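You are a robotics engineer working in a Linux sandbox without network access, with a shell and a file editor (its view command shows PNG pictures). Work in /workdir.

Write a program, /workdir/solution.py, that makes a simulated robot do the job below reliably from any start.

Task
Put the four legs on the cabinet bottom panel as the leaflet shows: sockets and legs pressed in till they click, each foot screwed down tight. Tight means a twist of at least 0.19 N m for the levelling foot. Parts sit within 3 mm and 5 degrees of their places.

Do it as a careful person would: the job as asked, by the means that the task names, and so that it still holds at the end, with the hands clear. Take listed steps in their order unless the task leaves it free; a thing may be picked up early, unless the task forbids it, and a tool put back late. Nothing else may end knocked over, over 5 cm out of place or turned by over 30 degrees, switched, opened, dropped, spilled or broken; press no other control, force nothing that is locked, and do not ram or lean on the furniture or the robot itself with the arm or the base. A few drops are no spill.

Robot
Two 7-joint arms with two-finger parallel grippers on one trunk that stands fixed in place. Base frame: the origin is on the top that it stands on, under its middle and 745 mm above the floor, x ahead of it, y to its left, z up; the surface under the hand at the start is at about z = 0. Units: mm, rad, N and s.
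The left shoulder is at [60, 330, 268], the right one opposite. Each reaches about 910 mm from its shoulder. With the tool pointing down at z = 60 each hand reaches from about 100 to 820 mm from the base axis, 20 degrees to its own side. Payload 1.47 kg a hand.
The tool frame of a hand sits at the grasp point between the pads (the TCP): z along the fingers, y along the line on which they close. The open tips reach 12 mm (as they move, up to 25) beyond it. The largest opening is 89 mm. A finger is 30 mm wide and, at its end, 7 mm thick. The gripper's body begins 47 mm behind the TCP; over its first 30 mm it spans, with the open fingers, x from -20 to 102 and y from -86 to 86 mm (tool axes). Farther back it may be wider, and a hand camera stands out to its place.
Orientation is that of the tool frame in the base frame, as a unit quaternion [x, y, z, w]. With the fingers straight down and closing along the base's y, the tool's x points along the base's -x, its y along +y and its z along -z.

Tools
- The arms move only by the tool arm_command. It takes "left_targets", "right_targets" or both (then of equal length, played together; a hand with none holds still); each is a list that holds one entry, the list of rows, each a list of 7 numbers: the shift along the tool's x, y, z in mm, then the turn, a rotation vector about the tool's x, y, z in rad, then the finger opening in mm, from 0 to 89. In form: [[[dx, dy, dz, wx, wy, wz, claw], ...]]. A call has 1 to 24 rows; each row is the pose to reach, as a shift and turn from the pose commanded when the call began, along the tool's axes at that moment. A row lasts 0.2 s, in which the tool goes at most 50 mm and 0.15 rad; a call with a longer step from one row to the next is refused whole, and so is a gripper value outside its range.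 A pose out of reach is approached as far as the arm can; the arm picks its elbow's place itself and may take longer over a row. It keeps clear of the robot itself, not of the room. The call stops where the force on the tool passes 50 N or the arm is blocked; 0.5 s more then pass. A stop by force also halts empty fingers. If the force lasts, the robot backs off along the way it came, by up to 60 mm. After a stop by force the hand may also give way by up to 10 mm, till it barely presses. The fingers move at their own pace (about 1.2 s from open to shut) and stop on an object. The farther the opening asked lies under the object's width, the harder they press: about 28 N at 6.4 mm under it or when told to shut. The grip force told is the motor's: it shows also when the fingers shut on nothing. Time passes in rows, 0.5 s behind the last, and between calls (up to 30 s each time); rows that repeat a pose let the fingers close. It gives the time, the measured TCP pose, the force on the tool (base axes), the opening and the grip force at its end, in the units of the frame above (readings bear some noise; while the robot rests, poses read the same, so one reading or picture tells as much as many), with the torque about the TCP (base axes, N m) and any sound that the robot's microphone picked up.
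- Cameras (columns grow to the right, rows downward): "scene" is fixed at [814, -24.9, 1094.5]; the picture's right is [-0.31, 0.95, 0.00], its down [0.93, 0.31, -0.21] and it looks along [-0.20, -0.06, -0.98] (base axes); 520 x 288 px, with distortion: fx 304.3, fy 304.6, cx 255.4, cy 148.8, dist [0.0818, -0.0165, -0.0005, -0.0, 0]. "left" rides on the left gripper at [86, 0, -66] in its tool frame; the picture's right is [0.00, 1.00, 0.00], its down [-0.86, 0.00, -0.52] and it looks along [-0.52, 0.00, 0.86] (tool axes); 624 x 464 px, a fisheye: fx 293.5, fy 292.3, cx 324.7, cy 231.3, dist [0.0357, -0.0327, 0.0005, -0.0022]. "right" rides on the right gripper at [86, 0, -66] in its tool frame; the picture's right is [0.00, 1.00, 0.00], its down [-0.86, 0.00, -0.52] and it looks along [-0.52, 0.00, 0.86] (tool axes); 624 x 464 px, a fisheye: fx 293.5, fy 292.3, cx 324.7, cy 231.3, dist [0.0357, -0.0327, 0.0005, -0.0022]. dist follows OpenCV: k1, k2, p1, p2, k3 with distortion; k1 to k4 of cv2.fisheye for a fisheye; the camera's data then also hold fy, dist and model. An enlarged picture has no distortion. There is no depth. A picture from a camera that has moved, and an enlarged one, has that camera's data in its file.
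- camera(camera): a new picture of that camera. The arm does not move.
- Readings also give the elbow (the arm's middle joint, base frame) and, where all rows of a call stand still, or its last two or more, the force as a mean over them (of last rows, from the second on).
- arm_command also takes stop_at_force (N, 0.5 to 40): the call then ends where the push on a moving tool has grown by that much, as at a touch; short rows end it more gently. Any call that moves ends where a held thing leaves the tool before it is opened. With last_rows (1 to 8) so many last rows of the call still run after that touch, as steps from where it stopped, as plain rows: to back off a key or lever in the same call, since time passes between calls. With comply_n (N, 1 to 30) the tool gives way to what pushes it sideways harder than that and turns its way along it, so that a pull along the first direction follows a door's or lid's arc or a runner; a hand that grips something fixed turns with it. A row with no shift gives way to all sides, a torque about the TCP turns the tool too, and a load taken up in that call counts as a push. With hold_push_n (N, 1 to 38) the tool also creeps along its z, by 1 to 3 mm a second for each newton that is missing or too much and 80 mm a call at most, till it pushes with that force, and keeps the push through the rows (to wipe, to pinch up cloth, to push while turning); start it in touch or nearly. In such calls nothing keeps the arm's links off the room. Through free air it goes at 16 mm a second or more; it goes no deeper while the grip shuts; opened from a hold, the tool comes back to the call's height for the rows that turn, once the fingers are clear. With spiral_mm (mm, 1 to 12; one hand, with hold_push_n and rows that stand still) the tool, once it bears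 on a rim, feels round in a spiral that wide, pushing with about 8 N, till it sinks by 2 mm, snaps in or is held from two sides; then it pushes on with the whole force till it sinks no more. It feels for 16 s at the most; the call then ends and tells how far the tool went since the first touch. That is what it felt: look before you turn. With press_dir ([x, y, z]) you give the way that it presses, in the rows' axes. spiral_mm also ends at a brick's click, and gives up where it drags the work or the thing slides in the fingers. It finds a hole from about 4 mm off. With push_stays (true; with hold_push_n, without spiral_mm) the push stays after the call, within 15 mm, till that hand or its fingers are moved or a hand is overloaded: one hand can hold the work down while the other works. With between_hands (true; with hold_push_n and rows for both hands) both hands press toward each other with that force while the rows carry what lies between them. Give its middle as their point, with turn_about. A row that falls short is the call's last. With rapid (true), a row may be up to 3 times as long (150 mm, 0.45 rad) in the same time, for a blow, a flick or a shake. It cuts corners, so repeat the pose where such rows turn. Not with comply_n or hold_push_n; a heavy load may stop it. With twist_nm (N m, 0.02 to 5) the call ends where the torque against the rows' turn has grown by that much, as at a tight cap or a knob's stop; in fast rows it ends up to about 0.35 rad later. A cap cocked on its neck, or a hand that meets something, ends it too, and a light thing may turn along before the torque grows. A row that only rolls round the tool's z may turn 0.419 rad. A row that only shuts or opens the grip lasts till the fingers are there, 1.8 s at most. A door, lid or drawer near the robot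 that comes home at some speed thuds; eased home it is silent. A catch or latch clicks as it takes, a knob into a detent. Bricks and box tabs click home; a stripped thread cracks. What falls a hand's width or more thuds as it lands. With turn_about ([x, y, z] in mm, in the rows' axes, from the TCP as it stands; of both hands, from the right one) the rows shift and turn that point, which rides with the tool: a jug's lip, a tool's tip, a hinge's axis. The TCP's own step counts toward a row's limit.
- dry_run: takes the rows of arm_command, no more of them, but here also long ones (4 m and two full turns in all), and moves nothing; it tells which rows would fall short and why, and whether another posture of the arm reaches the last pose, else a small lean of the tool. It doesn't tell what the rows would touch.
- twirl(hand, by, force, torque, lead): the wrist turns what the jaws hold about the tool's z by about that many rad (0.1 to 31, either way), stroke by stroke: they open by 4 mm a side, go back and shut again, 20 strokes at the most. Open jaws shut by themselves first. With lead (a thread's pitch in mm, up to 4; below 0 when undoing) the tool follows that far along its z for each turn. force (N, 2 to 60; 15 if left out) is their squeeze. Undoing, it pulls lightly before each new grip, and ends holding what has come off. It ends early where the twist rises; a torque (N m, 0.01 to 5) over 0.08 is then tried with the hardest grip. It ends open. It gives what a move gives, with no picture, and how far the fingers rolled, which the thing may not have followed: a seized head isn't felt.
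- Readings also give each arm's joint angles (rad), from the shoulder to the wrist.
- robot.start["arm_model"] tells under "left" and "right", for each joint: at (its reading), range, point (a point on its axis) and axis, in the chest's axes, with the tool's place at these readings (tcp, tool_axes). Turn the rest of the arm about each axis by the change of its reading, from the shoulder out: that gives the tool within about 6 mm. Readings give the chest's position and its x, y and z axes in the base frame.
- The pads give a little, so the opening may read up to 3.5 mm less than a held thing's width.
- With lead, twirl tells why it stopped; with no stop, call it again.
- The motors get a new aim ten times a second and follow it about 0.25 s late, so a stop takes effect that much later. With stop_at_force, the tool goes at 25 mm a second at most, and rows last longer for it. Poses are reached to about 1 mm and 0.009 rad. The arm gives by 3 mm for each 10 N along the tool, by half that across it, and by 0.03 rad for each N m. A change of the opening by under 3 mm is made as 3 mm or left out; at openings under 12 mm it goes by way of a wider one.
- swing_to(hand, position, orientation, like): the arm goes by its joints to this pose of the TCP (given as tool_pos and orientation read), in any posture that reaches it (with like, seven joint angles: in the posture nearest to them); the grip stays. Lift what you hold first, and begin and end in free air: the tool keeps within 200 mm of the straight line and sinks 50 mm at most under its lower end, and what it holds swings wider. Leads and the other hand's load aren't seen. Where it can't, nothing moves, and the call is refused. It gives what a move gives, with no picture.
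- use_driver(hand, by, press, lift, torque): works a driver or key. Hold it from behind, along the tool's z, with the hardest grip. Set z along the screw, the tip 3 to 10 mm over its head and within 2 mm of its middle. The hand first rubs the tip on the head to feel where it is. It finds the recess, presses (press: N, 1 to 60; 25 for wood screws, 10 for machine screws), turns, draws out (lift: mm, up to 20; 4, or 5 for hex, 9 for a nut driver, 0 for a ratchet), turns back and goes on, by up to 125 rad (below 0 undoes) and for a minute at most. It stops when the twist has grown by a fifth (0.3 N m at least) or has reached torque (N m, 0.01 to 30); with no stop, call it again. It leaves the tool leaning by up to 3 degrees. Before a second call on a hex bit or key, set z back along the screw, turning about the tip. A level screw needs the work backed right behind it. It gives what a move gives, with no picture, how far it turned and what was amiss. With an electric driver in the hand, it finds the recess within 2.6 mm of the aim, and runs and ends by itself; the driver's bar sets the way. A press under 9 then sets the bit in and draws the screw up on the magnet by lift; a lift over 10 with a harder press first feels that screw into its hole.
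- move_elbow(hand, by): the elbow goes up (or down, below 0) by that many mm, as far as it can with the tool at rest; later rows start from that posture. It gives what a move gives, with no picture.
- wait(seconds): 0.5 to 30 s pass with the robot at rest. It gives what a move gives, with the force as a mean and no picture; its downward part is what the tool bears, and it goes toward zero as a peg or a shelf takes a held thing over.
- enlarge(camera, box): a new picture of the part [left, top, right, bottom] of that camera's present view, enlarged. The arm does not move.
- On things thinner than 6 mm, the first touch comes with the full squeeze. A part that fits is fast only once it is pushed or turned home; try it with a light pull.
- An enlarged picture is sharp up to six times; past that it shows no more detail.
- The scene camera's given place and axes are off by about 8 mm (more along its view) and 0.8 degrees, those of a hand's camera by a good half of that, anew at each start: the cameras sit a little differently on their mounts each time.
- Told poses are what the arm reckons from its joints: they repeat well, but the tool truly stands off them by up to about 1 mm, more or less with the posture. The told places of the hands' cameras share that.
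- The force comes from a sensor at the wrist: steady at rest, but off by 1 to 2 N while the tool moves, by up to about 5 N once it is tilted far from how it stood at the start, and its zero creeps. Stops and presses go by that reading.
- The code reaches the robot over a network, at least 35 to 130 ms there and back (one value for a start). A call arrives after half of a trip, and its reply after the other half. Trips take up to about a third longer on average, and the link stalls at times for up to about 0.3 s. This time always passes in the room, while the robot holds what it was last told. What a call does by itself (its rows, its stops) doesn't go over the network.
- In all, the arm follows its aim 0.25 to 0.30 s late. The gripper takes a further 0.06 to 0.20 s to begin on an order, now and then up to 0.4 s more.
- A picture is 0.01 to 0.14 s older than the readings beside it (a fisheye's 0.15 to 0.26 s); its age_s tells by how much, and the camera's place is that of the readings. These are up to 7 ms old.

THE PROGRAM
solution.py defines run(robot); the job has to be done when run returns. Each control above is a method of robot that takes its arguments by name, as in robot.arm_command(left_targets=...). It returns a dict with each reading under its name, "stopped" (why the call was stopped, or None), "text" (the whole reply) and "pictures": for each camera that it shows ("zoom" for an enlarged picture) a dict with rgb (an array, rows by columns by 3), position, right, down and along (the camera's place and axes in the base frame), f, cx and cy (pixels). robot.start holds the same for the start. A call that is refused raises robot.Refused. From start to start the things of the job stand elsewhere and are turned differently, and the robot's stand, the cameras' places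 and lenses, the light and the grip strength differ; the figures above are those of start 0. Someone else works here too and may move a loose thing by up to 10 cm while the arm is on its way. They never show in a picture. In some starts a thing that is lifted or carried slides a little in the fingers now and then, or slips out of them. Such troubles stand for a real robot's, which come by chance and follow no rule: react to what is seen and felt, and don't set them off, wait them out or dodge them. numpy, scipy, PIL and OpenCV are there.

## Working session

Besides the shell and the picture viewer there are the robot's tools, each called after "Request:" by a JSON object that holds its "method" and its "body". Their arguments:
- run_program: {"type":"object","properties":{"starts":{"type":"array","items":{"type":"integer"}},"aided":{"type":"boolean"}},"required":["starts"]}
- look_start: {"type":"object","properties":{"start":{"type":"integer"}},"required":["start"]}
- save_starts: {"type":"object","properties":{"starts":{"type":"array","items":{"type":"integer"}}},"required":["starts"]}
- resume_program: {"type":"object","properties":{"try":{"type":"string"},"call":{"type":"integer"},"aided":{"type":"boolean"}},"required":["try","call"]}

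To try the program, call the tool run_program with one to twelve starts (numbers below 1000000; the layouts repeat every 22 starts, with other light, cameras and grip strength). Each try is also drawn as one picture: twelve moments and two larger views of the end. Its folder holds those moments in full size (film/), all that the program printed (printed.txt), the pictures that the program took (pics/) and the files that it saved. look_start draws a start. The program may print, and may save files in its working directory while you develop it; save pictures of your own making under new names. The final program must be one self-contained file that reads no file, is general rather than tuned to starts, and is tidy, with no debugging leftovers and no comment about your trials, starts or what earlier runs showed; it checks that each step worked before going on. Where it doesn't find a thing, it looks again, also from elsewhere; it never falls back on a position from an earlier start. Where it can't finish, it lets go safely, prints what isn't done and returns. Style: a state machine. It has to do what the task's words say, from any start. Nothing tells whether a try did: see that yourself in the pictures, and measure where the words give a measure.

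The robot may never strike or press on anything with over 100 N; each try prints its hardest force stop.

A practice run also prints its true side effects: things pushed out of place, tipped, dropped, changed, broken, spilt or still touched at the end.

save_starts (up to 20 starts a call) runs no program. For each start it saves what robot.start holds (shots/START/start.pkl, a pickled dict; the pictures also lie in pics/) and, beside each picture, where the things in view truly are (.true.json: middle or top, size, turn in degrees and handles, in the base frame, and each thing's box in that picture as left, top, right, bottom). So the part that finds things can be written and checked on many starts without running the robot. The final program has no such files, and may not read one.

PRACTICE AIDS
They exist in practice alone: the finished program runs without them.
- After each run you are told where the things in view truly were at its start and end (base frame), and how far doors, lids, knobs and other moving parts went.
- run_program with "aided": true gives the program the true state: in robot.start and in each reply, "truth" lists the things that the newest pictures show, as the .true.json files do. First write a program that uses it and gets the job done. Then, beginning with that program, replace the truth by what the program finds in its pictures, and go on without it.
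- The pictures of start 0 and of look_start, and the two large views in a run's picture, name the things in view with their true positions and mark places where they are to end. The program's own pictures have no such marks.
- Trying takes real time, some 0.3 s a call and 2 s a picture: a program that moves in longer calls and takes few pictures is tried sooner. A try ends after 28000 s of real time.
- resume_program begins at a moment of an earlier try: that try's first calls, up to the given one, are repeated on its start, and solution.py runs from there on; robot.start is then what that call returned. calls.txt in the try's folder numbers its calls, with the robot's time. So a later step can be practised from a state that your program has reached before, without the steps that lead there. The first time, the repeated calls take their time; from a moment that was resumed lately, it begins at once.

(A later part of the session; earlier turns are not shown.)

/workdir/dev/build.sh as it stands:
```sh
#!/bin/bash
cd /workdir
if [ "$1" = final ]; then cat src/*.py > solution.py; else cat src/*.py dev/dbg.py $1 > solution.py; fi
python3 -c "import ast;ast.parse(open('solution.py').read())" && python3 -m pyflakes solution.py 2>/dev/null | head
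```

Request:
{"method": "resume_program", "body": {"try": "065_start30", "call": 385, "aided": true}}

```text
start 30: the program ran to its end; ended at 706 s after 97 calls; force stops 0; side effects: none; picture: runs/075_start30/film.png
truly, at the start (base frame, mm): leg socket middle [582.0, -595.0, 31.0], turned 84.0 degrees; cabinet leg middle [393.0, -575.0, 59.0], turned 84.0 degrees; levelling foot middle [487.0, -585.0, 27.0], turned 84.0 degrees; leg socket middle [591.0, -504.0, 31.0], turned 84.0 degrees; cabinet leg middle [403.0, -484.0, 59.0], turned 84.0 degrees; levelling foot middle [497.0, -494.0, 27.0], turned 84.0 degrees; leg socket middle [578.0, 134.0, 31.0], turned 86.0 degrees; cabinet leg middle [388.0, 148.0, 59.0], turned 86.0 degrees; levelling foot middle [483.0, 141.0, 27.0], turned 86.0 degrees; leg socket middle [584.0, 226.0, 31.0], turned 86.0 degrees; cabinet leg middle [395.0, 239.0, 59.0], turned 86.0 degrees; levelling foot middle [489.0, 233.0, 27.0], turned 86.0 degrees; cabinet base leaflet middle [196.0, -52.0, 133.0], turned 89.0 degrees; leg holder middle [486.0, 187.0, 11.0], turned 86.0 degrees; cabinet bottom panel middle [485.0, -175.0, 9.0], turned 90.0 degrees; leg holder middle [492.0, -540.0, 11.0], turned 84.0 degrees
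truly, at the end (base frame, mm): leg socket middle [405.0, -345.0, 27.0], turned 90.0 degrees; cabinet leg middle [405.0, -345.0, 79.0], turned 90.0 degrees; levelling foot middle [487.0, -585.0, 27.0], turned 84.0 degrees; leg socket middle [565.0, -345.0, 27.0], turned 90.0 degrees; cabinet leg middle [565.0, -345.0, 79.0], turned 85.0 degrees; levelling foot middle [497.0, -494.0, 27.0], turned 84.0 degrees; leg socket middle [565.0, -6.0, 27.0], turned 90.0 degrees; cabinet leg middle [565.0, -5.0, 79.0], turned 90.0 degrees; levelling foot middle [485.0, -112.0, 39.0], turned -27.0 degrees; leg socket middle [405.0, -6.0, 27.0], turned 90.0 degrees; cabinet leg middle [405.0, -5.0, 79.0], turned 90.0 degrees; levelling foot middle [489.0, 233.0, 27.0], turned 86.0 degrees; leg holder middle [492.0, -540.0, 11.0], turned 84.0 degrees; leg holder middle [486.0, 187.0, 11.0], turned 86.0 degrees; cabinet base leaflet middle [196.0, -52.0, 133.0], turned 89.0 degrees
  in set_down # 78
At the far left foot: it can't be set down
  in set_down # 79
At the far left foot: it can't be set down
  in set_down # 80
At the far left foot: it can't be set down
  in set_down # 81
At the far left foot: it can't be set down
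  in set_down # 82
At the far left foot: it can't be set down
  in set_down # 83
At the far left foot: it can't be set down
  in set_down # 84
At the far left foot: it can't be set down
  in set_down # 85
At the far left foot: it can't be set down
  in set_down # 86
At the far left foot: it can't be set down
  in set_down # 87
At the far left foot: it can't be set down
  in set_down # 88
At the far left foot: it can't be set down
  in set_down # 89
At the far left foot: it can't be set down
Not done: the far left foot, the near left foot, the far right foot, the near right foot
calls 97 looks 24
```

```bash
cd /workdir; grep -E "^[A-Z]|loose|truly|way " runs/075_start30/log.txt | cut -c1-140 | awk '/PICK_UP/{on=1} on'
```

```text
PICK_UP the far left foot
     way [0] of 58 [507.23 115.11  51.69] yaw -6 lean -19
SET_DOWN the far left foot
     way none of 10
SETBACK it can't be set down
RECOVER the far left foot
SET_DOWN the far left foot
     way none of 10
SETBACK it can't be set down
RECOVER the far left foot
SET_DOWN the far left foot
     way none of 10
SETBACK it can't be set down
RECOVER the far left foot
SET_DOWN the far left foot
     way none of 10
SETBACK it can't be set down
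RECOVER the far left foot
SET_DOWN the far left foot
     way none of 10
SETBACK it can't be set down
RECOVER the far left foot
SET_DOWN the far left foot
     way none of 10
SETBACK it can't be set down
RECOVER the far left foot
SET_DOWN the far left foot
     way none of 10
SETBACK it can't be set down
RECOVER the far left foot
SET_DOWN the far left foot
     way none of 10
SETBACK it can't be set down
RECOVER the far left foot
SET_DOWN the far left foot
     way none of 10
SETBACK it can't be set down
RECOVER the far left foot
SET_DOWN the far left foot
     way none of 10
SETBACK it can't be set down
RECOVER the far left foot
SET_DOWN the far left foot
     way none of 10
SETBACK it can't be set down
RECOVER the far left foot
SET_DOWN the far left foot
     way none of 10
SETBACK it can't be set down
RECOVER the far left foot
GIVE_UP the far left foot
PARK the far left foot
```

```bash
cd /workdir; dev/build.sh dev/drop_s.py
```

```text
(no output)
```

Request:
{"method": "run_program", "body": {"starts": [24,33,45,48,52,61], "aided": true}}

```text
start 24: the program ran to its end; ended at 811 s after 475 calls; force stops 0; side effects: none; picture: runs/076_start24/film.png
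truly, at the start (base frame, mm): leg socket middle [580.0, -471.0, 31.0], turned 90.0 degrees; cabinet leg middle [390.0, -471.0, 59.0], turned 90.0 degrees; levelling foot middle [485.0, -471.0, 27.0], turned 90.0 degrees; leg socket middle [580.0, -379.0, 31.0], turned 90.0 degrees; cabinet leg middle [390.0, -379.0, 59.0], turned 90.0 degrees; levelling foot middle [485.0, -379.0, 27.0], turned 90.0 degrees; leg socket middle [580.0, 229.0, 31.0], turned 90.0 degrees; cabinet leg middle [390.0, 229.0, 59.0], turned 90.0 degrees; levelling foot middle [485.0, 229.0, 27.0], turned 90.0 degrees; leg socket middle [580.0, 321.0, 31.0], turned 90.0 degrees; cabinet leg middle [390.0, 321.0, 59.0], turned 90.0 degrees; levelling foot middle [485.0, 321.0, 27.0], turned 90.0 degrees; leg holder middle [485.0, 275.0, 11.0], turned 90.0 degrees; cabinet bottom panel middle [485.0, -75.0, 9.0], turned 90.0 degrees; leg holder middle [485.0, -425.0, 11.0], turned 90.0 degrees; cabinet base leaflet middle [201.0, -48.0, 133.0], turned 85.0 degrees
truly, at the end (base frame, mm): leg socket middle [404.0, -245.0, 27.0], turned -90.0 degrees; cabinet leg middle [390.0, -471.0, 59.0], turned 90.0 degrees; levelling foot middle [485.0, -471.0, 27.0], turned 90.0 degrees; leg socket middle [564.0, -245.0, 27.0], turned 90.0 degrees; cabinet leg middle [390.0, -379.0, 59.0], turned 90.0 degrees; levelling foot middle [484.0, -378.0, 27.0], turned 91.0 degrees; leg socket middle [564.0, 95.0, 27.0], turned -90.0 degrees; cabinet leg middle [390.0, 229.0, 59.0], turned 90.0 degrees; levelling foot middle [485.0, 229.0, 27.0], turned 90.0 degrees; leg socket middle [404.0, 95.0, 27.0], turned -90.0 degrees; cabinet leg middle [390.0, 321.0, 59.0], turned 90.0 degrees; levelling foot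 middle [485.0, 321.0, 27.0], turned 90.0 degrees; leg holder middle [485.0, 275.0, 11.0], turned 90.0 degrees; leg holder middle [485.0, -425.0, 11.0], turned 90.0 degrees
heard thud grip the far left socket # 65
dropped the far left socket # 65
At the far left socket: dropped on purpose
heard thud grip the near left socket # 153
dropped the near left socket # 153
At the near left socket: dropped on purpose
heard thud grip the far right socket # 245
dropped the far right socket # 245
At the far right socket: dropped on purpose
dropped the near right socket # 328
At the near right socket: dropped on purpose
  in pick_up # 364
At the near right socket: the grip failed
calls 475 looks 104

start 33: the program ran to its end; ended at 681 s after 421 calls; force stops 0; side effects: none; picture: runs/076_start33/film.png
truly, at the start (base frame, mm): leg socket middle [580.0, -371.0, 31.0], turned 90.0 degrees; cabinet leg middle [390.0, -371.0, 59.0], turned 90.0 degrees; levelling foot middle [485.0, -371.0, 27.0], turned 90.0 degrees; leg socket middle [580.0, -279.0, 31.0], turned 90.0 degrees; cabinet leg middle [390.0, -279.0, 59.0], turned 90.0 degrees; levelling foot middle [485.0, -279.0, 27.0], turned 90.0 degrees; leg socket middle [558.0, 332.0, 31.0], turned 85.0 degrees; cabinet leg middle [369.0, 347.0, 59.0], turned 85.0 degrees; levelling foot middle [464.0, 339.0, 27.0], turned 85.0 degrees; leg socket middle [566.0, 423.0, 31.0], turned 85.0 degrees; cabinet leg middle [376.0, 439.0, 59.0], turned 85.0 degrees; levelling foot middle [471.0, 431.0, 27.0], turned 85.0 degrees; cabinet base leaflet middle [190.0, -16.0, 133.0], turned 80.0 degrees; leg holder middle [485.0, -325.0, 11.0], turned 90.0 degrees; cabinet bottom panel middle [485.0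, 25.0, 9.0], turned 90.0 degrees; leg holder middle [467.0, 385.0, 11.0], turned 85.0 degrees
truly, at the end (base frame, mm): leg socket middle [404.0, -145.0, 27.0], turned 90.0 degrees; cabinet leg middle [390.0, -371.0, 59.0], turned 90.0 degrees; levelling foot middle [485.0, -371.0, 27.0], turned 90.0 degrees; leg socket middle [564.0, -145.0, 27.0], turned 90.0 degrees; cabinet leg middle [390.0, -279.0, 59.0], turned 90.0 degrees; levelling foot middle [484.0, -279.0, 27.0], turned 90.0 degrees; leg socket middle [564.0, 194.0, 27.0], turned 90.0 degrees; cabinet leg middle [369.0, 347.0, 59.0], turned 85.0 degrees; levelling foot middle [463.0, 339.0, 27.0], turned 87.0 degrees; leg socket middle [404.0, 194.0, 27.0], turned 90.0 degrees; cabinet leg middle [376.0, 439.0, 59.0], turned 85.0 degrees; levelling foot middle [471.0, 431.0, 27.0], turned 85.0 degrees; leg holder middle [485.0, -325.0, 11.0], turned 90.0 degrees; leg holder middle [467.0, 385.0, 11.0], turned 85.0 degrees
heard thud grip the far left socket # 64
dropped the far left socket # 64
At the far left socket: dropped on purpose
dropped the near left socket # 155
At the near left socket: dropped on purpose
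heard thud grip the far right socket # 248
dropped the far right socket # 248
At the far right socket: dropped on purpose
heard thud grip the near right socket # 339
dropped the near right socket # 339
At the near right socket: dropped on purpose
calls 421 looks 92

start 45: the program ran to its end; ended at 617 s after 403 calls; force stops 0; side effects: none; picture: runs/076_start45/film.png
truly, at the start (base frame, mm): leg socket middle [590.0, -578.0, 31.0], turned 93.0 degrees; cabinet leg middle [400.0, -588.0, 59.0], turned 93.0 degrees; levelling foot middle [495.0, -583.0, 27.0], turned 93.0 degrees; leg socket middle [585.0, -486.0, 31.0], turned 93.0 degrees; cabinet leg middle [395.0, -496.0, 59.0], turned 93.0 degrees; levelling foot middle [490.0, -491.0, 27.0], turned 93.0 degrees; leg socket middle [579.0, 144.0, 31.0], turned 93.0 degrees; cabinet leg middle [389.0, 133.0, 59.0], turned 93.0 degrees; levelling foot middle [484.0, 138.0, 27.0], turned 93.0 degrees; leg socket middle [573.0, 236.0, 31.0], turned 93.0 degrees; cabinet leg middle [384.0, 225.0, 59.0], turned 93.0 degrees; levelling foot middle [479.0, 230.0, 27.0], turned 93.0 degrees; leg holder middle [481.0, 184.0, 11.0], turned 93.0 degrees; leg holder middle [492.0, -537.0, 11.0], turned 93.0 degrees; cabinet bottom panel middle [485.0, -175.0, 9.0], turned 90.0 degrees; cabinet base leaflet middle [190.0, -64.0, 133.0], turned 92.0 degrees
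truly, at the end (base frame, mm): leg socket middle [405.0, -345.0, 27.0], turned -90.0 degrees; cabinet leg middle [400.0, -588.0, 59.0], turned 93.0 degrees; levelling foot middle [495.0, -583.0, 27.0], turned 93.0 degrees; leg socket middle [565.0, -346.0, 27.0], turned 90.0 degrees; cabinet leg middle [395.0, -496.0, 59.0], turned 93.0 degrees; levelling foot middle [490.0, -491.0, 27.0], turned 93.0 degrees; leg socket middle [565.0, -6.0, 27.0], turned 90.0 degrees; cabinet leg middle [389.0, 133.0, 59.0], turned 93.0 degrees; levelling foot middle [484.0, 139.0, 27.0], turned 93.0 degrees; leg socket middle [405.0, -5.0, 27.0], turned -90.0 degrees; cabinet leg middle [384.0, 225.0, 59.0], turned 93.0 degrees; levelling foot middle [478.0, 230.0, 27.0], turned 93.0 degrees; leg holder middle [481.0, 184.0, 11.0], turned 93.0 degrees; leg holder middle [492.0, -537.0, 11.0], turned 93.0 degrees; cabinet base leaflet middle [190.0, -64.0, 133.0], turned 92.0 degrees
dropped the far left socket # 64
At the far left socket: dropped on purpose
heard thud grip the near left socket # 106
dropped the near left socket # 106
At the near left socket: dropped on purpose
heard thud grip the far right socket # 201
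dropped the far right socket # 201
At the far right socket: dropped on purpose
dropped the near right socket # 244
At the near right socket: dropped on purpose
calls 403 looks 81

start 48: the program ran to its end; ended at 936 s after 537 calls; force stops 0; side effects: none; picture: runs/076_start48/film.png
truly, at the start (base frame, mm): leg socket middle [580.0, -471.0, 31.0], turned 90.0 degrees; cabinet leg middle [390.0, -471.0, 59.0], turned 90.0 degrees; levelling foot middle [485.0, -471.0, 27.0], turned 90.0 degrees; leg socket middle [580.0, -379.0, 31.0], turned 90.0 degrees; cabinet leg middle [390.0, -379.0, 59.0], turned 90.0 degrees; levelling foot middle [485.0, -379.0, 27.0], turned 90.0 degrees; leg socket middle [573.0, 243.0, 31.0], turned 91.0 degrees; cabinet leg middle [383.0, 240.0, 59.0], turned 91.0 degrees; levelling foot middle [478.0, 241.0, 27.0], turned 91.0 degrees; leg socket middle [572.0, 335.0, 31.0], turned 91.0 degrees; cabinet leg middle [382.0, 332.0, 59.0], turned 91.0 degrees; levelling foot middle [477.0, 333.0, 27.0], turned 91.0 degrees; cabinet bottom panel middle [485.0, -75.0, 9.0], turned 90.0 degrees; leg holder middle [477.0, 287.0, 11.0], turned 91.0 degrees; cabinet base leaflet middle [192.0, -38.0, 133.0], turned 87.0 degrees; leg holder middle [485.0, -425.0, 11.0], turned 90.0 degrees
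truly, at the end (base frame, mm): leg socket middle [404.0, -245.0, 27.0], turned 90.0 degrees; cabinet leg middle [390.0, -471.0, 59.0], turned 90.0 degrees; levelling foot middle [485.0, -471.0, 27.0], turned 90.0 degrees; leg socket middle [564.0, -245.0, 27.0], turned 90.0 degrees; cabinet leg middle [390.0, -379.0, 59.0], turned 90.0 degrees; levelling foot middle [485.0, -379.0, 27.0], turned 90.0 degrees; leg socket middle [564.0, 95.0, 27.0], turned 90.0 degrees; cabinet leg middle [383.0, 240.0, 59.0], turned 91.0 degrees; levelling foot middle [478.0, 241.0, 27.0], turned 91.0 degrees; leg socket middle [404.0, 95.0, 27.0], turned 90.0 degrees; cabinet leg middle [382.0, 332.0, 59.0], turned 91.0 degrees; levelling foot middle [477.0, 333.0, 27.0], turned 91.0 degrees; leg holder middle [485.0, -425.0, 11.0], turned 90.0 degrees; leg holder middle [477.0, 287.0, 11.0], turned 91.0 degrees
heard thud grip the far left socket # 64
dropped the far left socket # 64
At the far left socket: dropped on purpose
heard thud grip the near left socket # 105
dropped the near left socket # 105
At the near left socket: dropped on purpose
heard thud set_down the near left socket # 159
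  in set_down # 159
At the near left socket: stopped in row 4 (left hand): the held thing left the tool; the commanded pose is now the measured one
heard thud grip the far right socket # 313
dropped the far right socket # 313
At the far right socket: dropped on purpose
heard thud grip the near right socket # 458
dropped the near right socket # 458
At the near right socket: dropped on purpose
calls 537 looks 109

start 52: the program ran to its end; ended at 827 s after 483 calls; force stops 0; side effects: none; picture: runs/076_start52/film.png
truly, at the start (base frame, mm): leg socket middle [582.0, -595.0, 31.0], turned 84.0 degrees; cabinet leg middle [393.0, -575.0, 59.0], turned 84.0 degrees; levelling foot middle [487.0, -585.0, 27.0], turned 84.0 degrees; leg socket middle [591.0, -504.0, 31.0], turned 84.0 degrees; cabinet leg middle [403.0, -484.0, 59.0], turned 84.0 degrees; levelling foot middle [497.0, -494.0, 27.0], turned 84.0 degrees; leg socket middle [578.0, 134.0, 31.0], turned 86.0 degrees; cabinet leg middle [388.0, 148.0, 59.0], turned 86.0 degrees; levelling foot middle [483.0, 141.0, 27.0], turned 86.0 degrees; leg socket middle [584.0, 226.0, 31.0], turned 86.0 degrees; cabinet leg middle [395.0, 239.0, 59.0], turned 86.0 degrees; levelling foot middle [489.0, 233.0, 27.0], turned 86.0 degrees; cabinet base leaflet middle [196.0, -52.0, 133.0], turned 89.0 degrees; cabinet bottom panel middle [485.0, -175.0, 9.0], turned 90.0 degrees; leg holder middle [486.0, 187.0, 11.0], turned 86.0 degrees; leg holder middle [492.0, -540.0, 11.0], turned 84.0 degrees
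truly, at the end (base frame, mm): leg socket middle [405.0, -345.0, 27.0], turned 90.0 degrees; cabinet leg middle [393.0, -575.0, 59.0], turned 84.0 degrees; levelling foot middle [487.0, -585.0, 27.0], turned 84.0 degrees; leg socket middle [565.0, -345.0, 27.0], turned 90.0 degrees; cabinet leg middle [403.0, -484.0, 59.0], turned 84.0 degrees; levelling foot middle [497.0, -493.0, 27.0], turned 84.0 degrees; leg socket middle [565.0, -5.0, 27.0], turned 90.0 degrees; cabinet leg middle [388.0, 148.0, 59.0], turned 86.0 degrees; levelling foot middle [483.0, 141.0, 27.0], turned 86.0 degrees; leg socket middle [405.0, -5.0, 27.0], turned 90.0 degrees; cabinet leg middle [395.0, 239.0, 59.0], turned 86.0 degrees; levelling foot middle [489.0, 233.0, 27.0], turned 86.0 degrees; leg holder middle [492.0, -540.0, 11.0], turned 84.0 degrees; leg holder middle [486.0, 187.0, 11.0], turned 86.0 degrees; cabinet base leaflet middle [196.0, -52.0, 133.0], turned 89.0 degrees
heard thud grip the far left socket # 64
dropped the far left socket # 64
At the far left socket: dropped on purpose
heard thud grip the near left socket # 150
dropped the near left socket # 150
At the near left socket: dropped on purpose
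  in set_down # 185
At the near left socket: stopped in row 4 (left hand): the held thing left the tool; the commanded pose is now the measured one
heard thud grip the far right socket # 278
dropped the far right socket # 278
At the far right socket: dropped on purpose
dropped the near right socket # 399
At the near right socket: dropped on purpose
calls 483 looks 104

start 61: the program ran to its end; ended at 718 s after 419 calls; force stops 0; side effects: none; picture: runs/076_start61/film.png
truly, at the start (base frame, mm): leg socket middle [580.0, -471.0, 31.0], turned 90.0 degrees; cabinet leg middle [390.0, -471.0, 59.0], turned 90.0 degrees; levelling foot middle [485.0, -471.0, 27.0], turned 90.0 degrees; leg socket middle [580.0, -379.0, 31.0], turned 90.0 degrees; cabinet leg middle [390.0, -379.0, 59.0], turned 90.0 degrees; levelling foot middle [485.0, -379.0, 27.0], turned 90.0 degrees; leg socket middle [548.0, 241.0, 31.0], turned 89.0 degrees; cabinet leg middle [358.0, 246.0, 59.0], turned 89.0 degrees; levelling foot middle [453.0, 243.0, 27.0], turned 89.0 degrees; leg socket middle [550.0, 333.0, 31.0], turned 89.0 degrees; cabinet leg middle [361.0, 338.0, 59.0], turned 89.0 degrees; levelling foot middle [456.0, 335.0, 27.0], turned 89.0 degrees; cabinet base leaflet middle [226.0, -202.0, 133.0], turned 92.0 degrees; leg holder middle [454.0, 289.0, 11.0], turned 89.0 degrees; cabinet bottom panel middle [485.0, -75.0, 9.0], turned 90.0 degrees; leg holder middle [485.0, -425.0, 11.0], turned 90.0 degrees
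truly, at the end (base frame, mm): leg socket middle [404.0, -245.0, 27.0], turned 90.0 degrees; cabinet leg middle [390.0, -471.0, 59.0], turned 90.0 degrees; levelling foot middle [485.0, -471.0, 27.0], turned 90.0 degrees; leg socket middle [564.0, -246.0, 27.0], turned -90.0 degrees; cabinet leg middle [390.0, -379.0, 59.0], turned 90.0 degrees; levelling foot middle [485.0, -379.0, 27.0], turned 90.0 degrees; leg socket middle [564.0, 94.0, 27.0], turned 90.0 degrees; cabinet leg middle [358.0, 246.0, 59.0], turned 89.0 degrees; levelling foot middle [453.0, 243.0, 27.0], turned 89.0 degrees; leg socket middle [404.0, 95.0, 27.0], turned 90.0 degrees; cabinet leg middle [361.0, 338.0, 59.0], turned 89.0 degrees; levelling foot middle [456.0, 335.0, 27.0], turned 89.0 degrees; leg holder middle [485.0, -425.0, 11.0], turned 90.0 degrees; leg holder middle [454.0, 289.0, 11.0], turned 89.0 degrees; cabinet base leaflet middle [226.0, -202.0, 133.0], turned 92.0 degrees
heard thud grip the far left socket # 62
dropped the far left socket # 62
At the far left socket: dropped on purpose
heard thud grip the near left socket # 153
dropped the near left socket # 153
At the near left socket: dropped on purpose
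dropped the far right socket # 245
At the far right socket: dropped on purpose
dropped the near right socket # 335
At the near right socket: dropped on purpose
calls 419 looks 92
```

```bash
cd /workdir; dev/build.sh final; awk 'length>120' solution.py; wc -l solution.py; grep -n "_log\|_D\b\|open(\|pickle\|truth" solution.py; sed -n '/def set_foot/,/# -------- when things go wrong/p' solution.py; sed -n '/def give_up/,$p' solution.py; cp -r src /tmp/src_v077
```

```text
1384 solution.py
    def set_foot(self):
        """Lets the foot go with its stud in the leg, short of the thread, where the grip could lever the leg out."""
        arm = self.arm
        arm.stand()
        in_air = arm.force
        for _ in range(6):
            arm.lower(arm.position[Z] - self.over_home() + THREAD + 4, 2.5, step=1.5)
            if self.over_home() < THREAD + 10:
                break
            arm.stand()
            toward_hole = (arm.force - in_air) * [1, 1, 0]
            arm.move(arm.position + 4 * UP + toward_hole / max(np.linalg.norm(toward_hole), 0.8))
        else:
            raise Setback("its stud doesn't go in")
        view = arm.look()
        if not self.over_socket(view):
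            raise Setback("nothing takes it")
        arm.jaw_middle = view.in_tool(fit([view], FOOT, self.hold.pose(arm), (X, Y, Z)).pose[:3])[Y]
        self.part = self.seat[:2] - self.hold.offset[Y] * arm.axes[:2, Y]
        self.let_go()
        return State.SCREW

    def touch_knob(self, highest, lowest):
        """Sets the finger tips on the knob from above, and tells the force that was read in free air."""
        arm = self.arm
        arm.go([*self.part[:2], highest + 4.5], within=0.8)
        in_air = arm.force[Z]
        if not arm.lower(lowest - 3, 1.5, step=1):
            raise Setback("the knob isn't there")
        return in_air

    def screw(self):
        """Runs the foot down with the finger tips on its top: a grip from the sides could lever the leg out."""
        arm, task = self.arm, self.task
        task.placed = True
        lowest = task.knob_down or self.kind.fitted_top + THREAD + FINGER_REACH
        highest = lowest + 10
        arm.rise(highest + 6)
        arm.claw = 38.0
        for _ in range(12):
            arm.wind(-SWEEP)
            in_air = self.touch_knob(highest, lowest)
            task.knob_down = task.knob_down or min(arm.position[Z], lowest + 2) - THREAD
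            needed = (arm.position[Z] - task.knob_down) / THREAD_PITCH * 2 * np.pi / 0.75 + 0.3
            arm.roll(np.clip(needed, 0.8, 2 * SWEEP), hold_push_n=max(2.6 + in_air, 1.0))
            highest = lowest = arm.position[Z]
            arm.rise(highest + 7, step=4)
            if needed < 2 * SWEEP:
                return State.TIGHTEN
        raise Setback("it doesn't go down")

    def straddle_knob(self):
        """Brings the open fingers down beside the knob, both equally far from it."""
        arm = self.arm
        knob = pose_at(*self.seat[:2], self.kind.fitted_top)
        arm.claw = 68.0
        arm.face(self.seat[YAW])
        arm.go([*self.part[:2], knob[Z] + FINGER_REACH + 6], facing(self.seat[YAW]), within=1.0)
        if arm.lower(knob[Z] - 1, 3):
            raise Setback("the fingers met something")
        arm.stand()
        for _ in range(10):
            view = arm.look()
            match = locate(view, FOOT, knob, 3, (X, Y, Z))
            if match.share < 0.5:
                raise Setback("the knob isn't there")
            miss = arm.axes.T @ (match.pose[:3] - arm.position)
            miss[Y:] = view.in_tool(match.pose[:3])[Y] - arm.jaw_middle, 0.0
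            if abs(miss[Y]) < 0.2 and abs(miss[X]) < 1.5:
                return
            arm.nudge(miss * [0.6, 0.8, 0.0])

    def tighten(self):
        arm = self.arm
        self.straddle_knob()
        slack = arm.twist
        for opening in (60.0, 57.0, 0.0):
            arm.set_claw(opening)
        for _ in range(16):
            if arm.popped or arm.twist - slack > TIGHT:
                break
            arm.roll(0.05)
        self.task.fast = arm.twist - slack > TIGHT
        slipped = arm.popped
        self.let_go()
        arm.rise(self.kind.fitted_top + FINGER_REACH + 8, step=25)
        if slipped and arm.clicked:
            return State.TIGHTEN
        return State.VERIFY if self.task.fast or arm.popped else State.SCREW

    def verify(self):
        arm, kind, task = self.arm, self.kind, self.task
        arm.rise(kind.fitted_top + 60, step=25)
        arm.face(self.seat[YAW])
        if kind is FEET and arm.popped:
            print(f"At {task}: its leg has come out of the socket's catch")
            return State.GIVE_UP
        home = pose_at(*self.seat[:2], kind.fitted_top, self.seat[YAW])
        options = {"free": (*kind.free, Z), "rises": (0.0, 4.0, 8.0)}
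        match = self.look_down_on(home, 4, **options)
        if match.share < 0.5 or apart(match.pose, home) > 3:
            self.seek_panel(arm)
            self.seat, home = task.spot(kind.seat_top), task.spot(kind.fitted_top)
            match = self.look_down_on(home, **options)
        if match.share < 0.5 and task.fast:
            raise Setback("it isn't to be seen in its place")
        if match.share < 0.5:
            task.placed, task.last_seen = False, home
            return self.begin_search()
        if task.fast and not arm.popped and np.linalg.norm(match.pose[:3] - home[:3]) < 6:
            task.done = True
            return State.PLAN
        self.part = match.pose
        return State.SCREW if kind is FEET else State.GRIP

    # -------- when things go wrong
    def give_up(self):
        print("Not done:", ", ".join(str(task) for task in self.tasks if not task.done))
        if self.hold and self.arm.holding and not self.task.placed:
            self.arm.hover_over(self.spare_spot())
            self.arm.lower(PANEL_TOP + FINGER_REACH, 3)
        self.withdraw()
        return State.PARK

    def park(self):
        for arm in self.arms:
            self.stand_by(arm)
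        return State.END


def run(robot):
    Job(robot).run()
```

```bash
cd /workdir; ls; wc -l solution.py; python -c "import ast;ast.parse(open('solution.py').read())"; grep -n "open(" solution.py | head
```

```text
dev
pics
runs
shots
solution.py
src
start0
1384 solution.py
```

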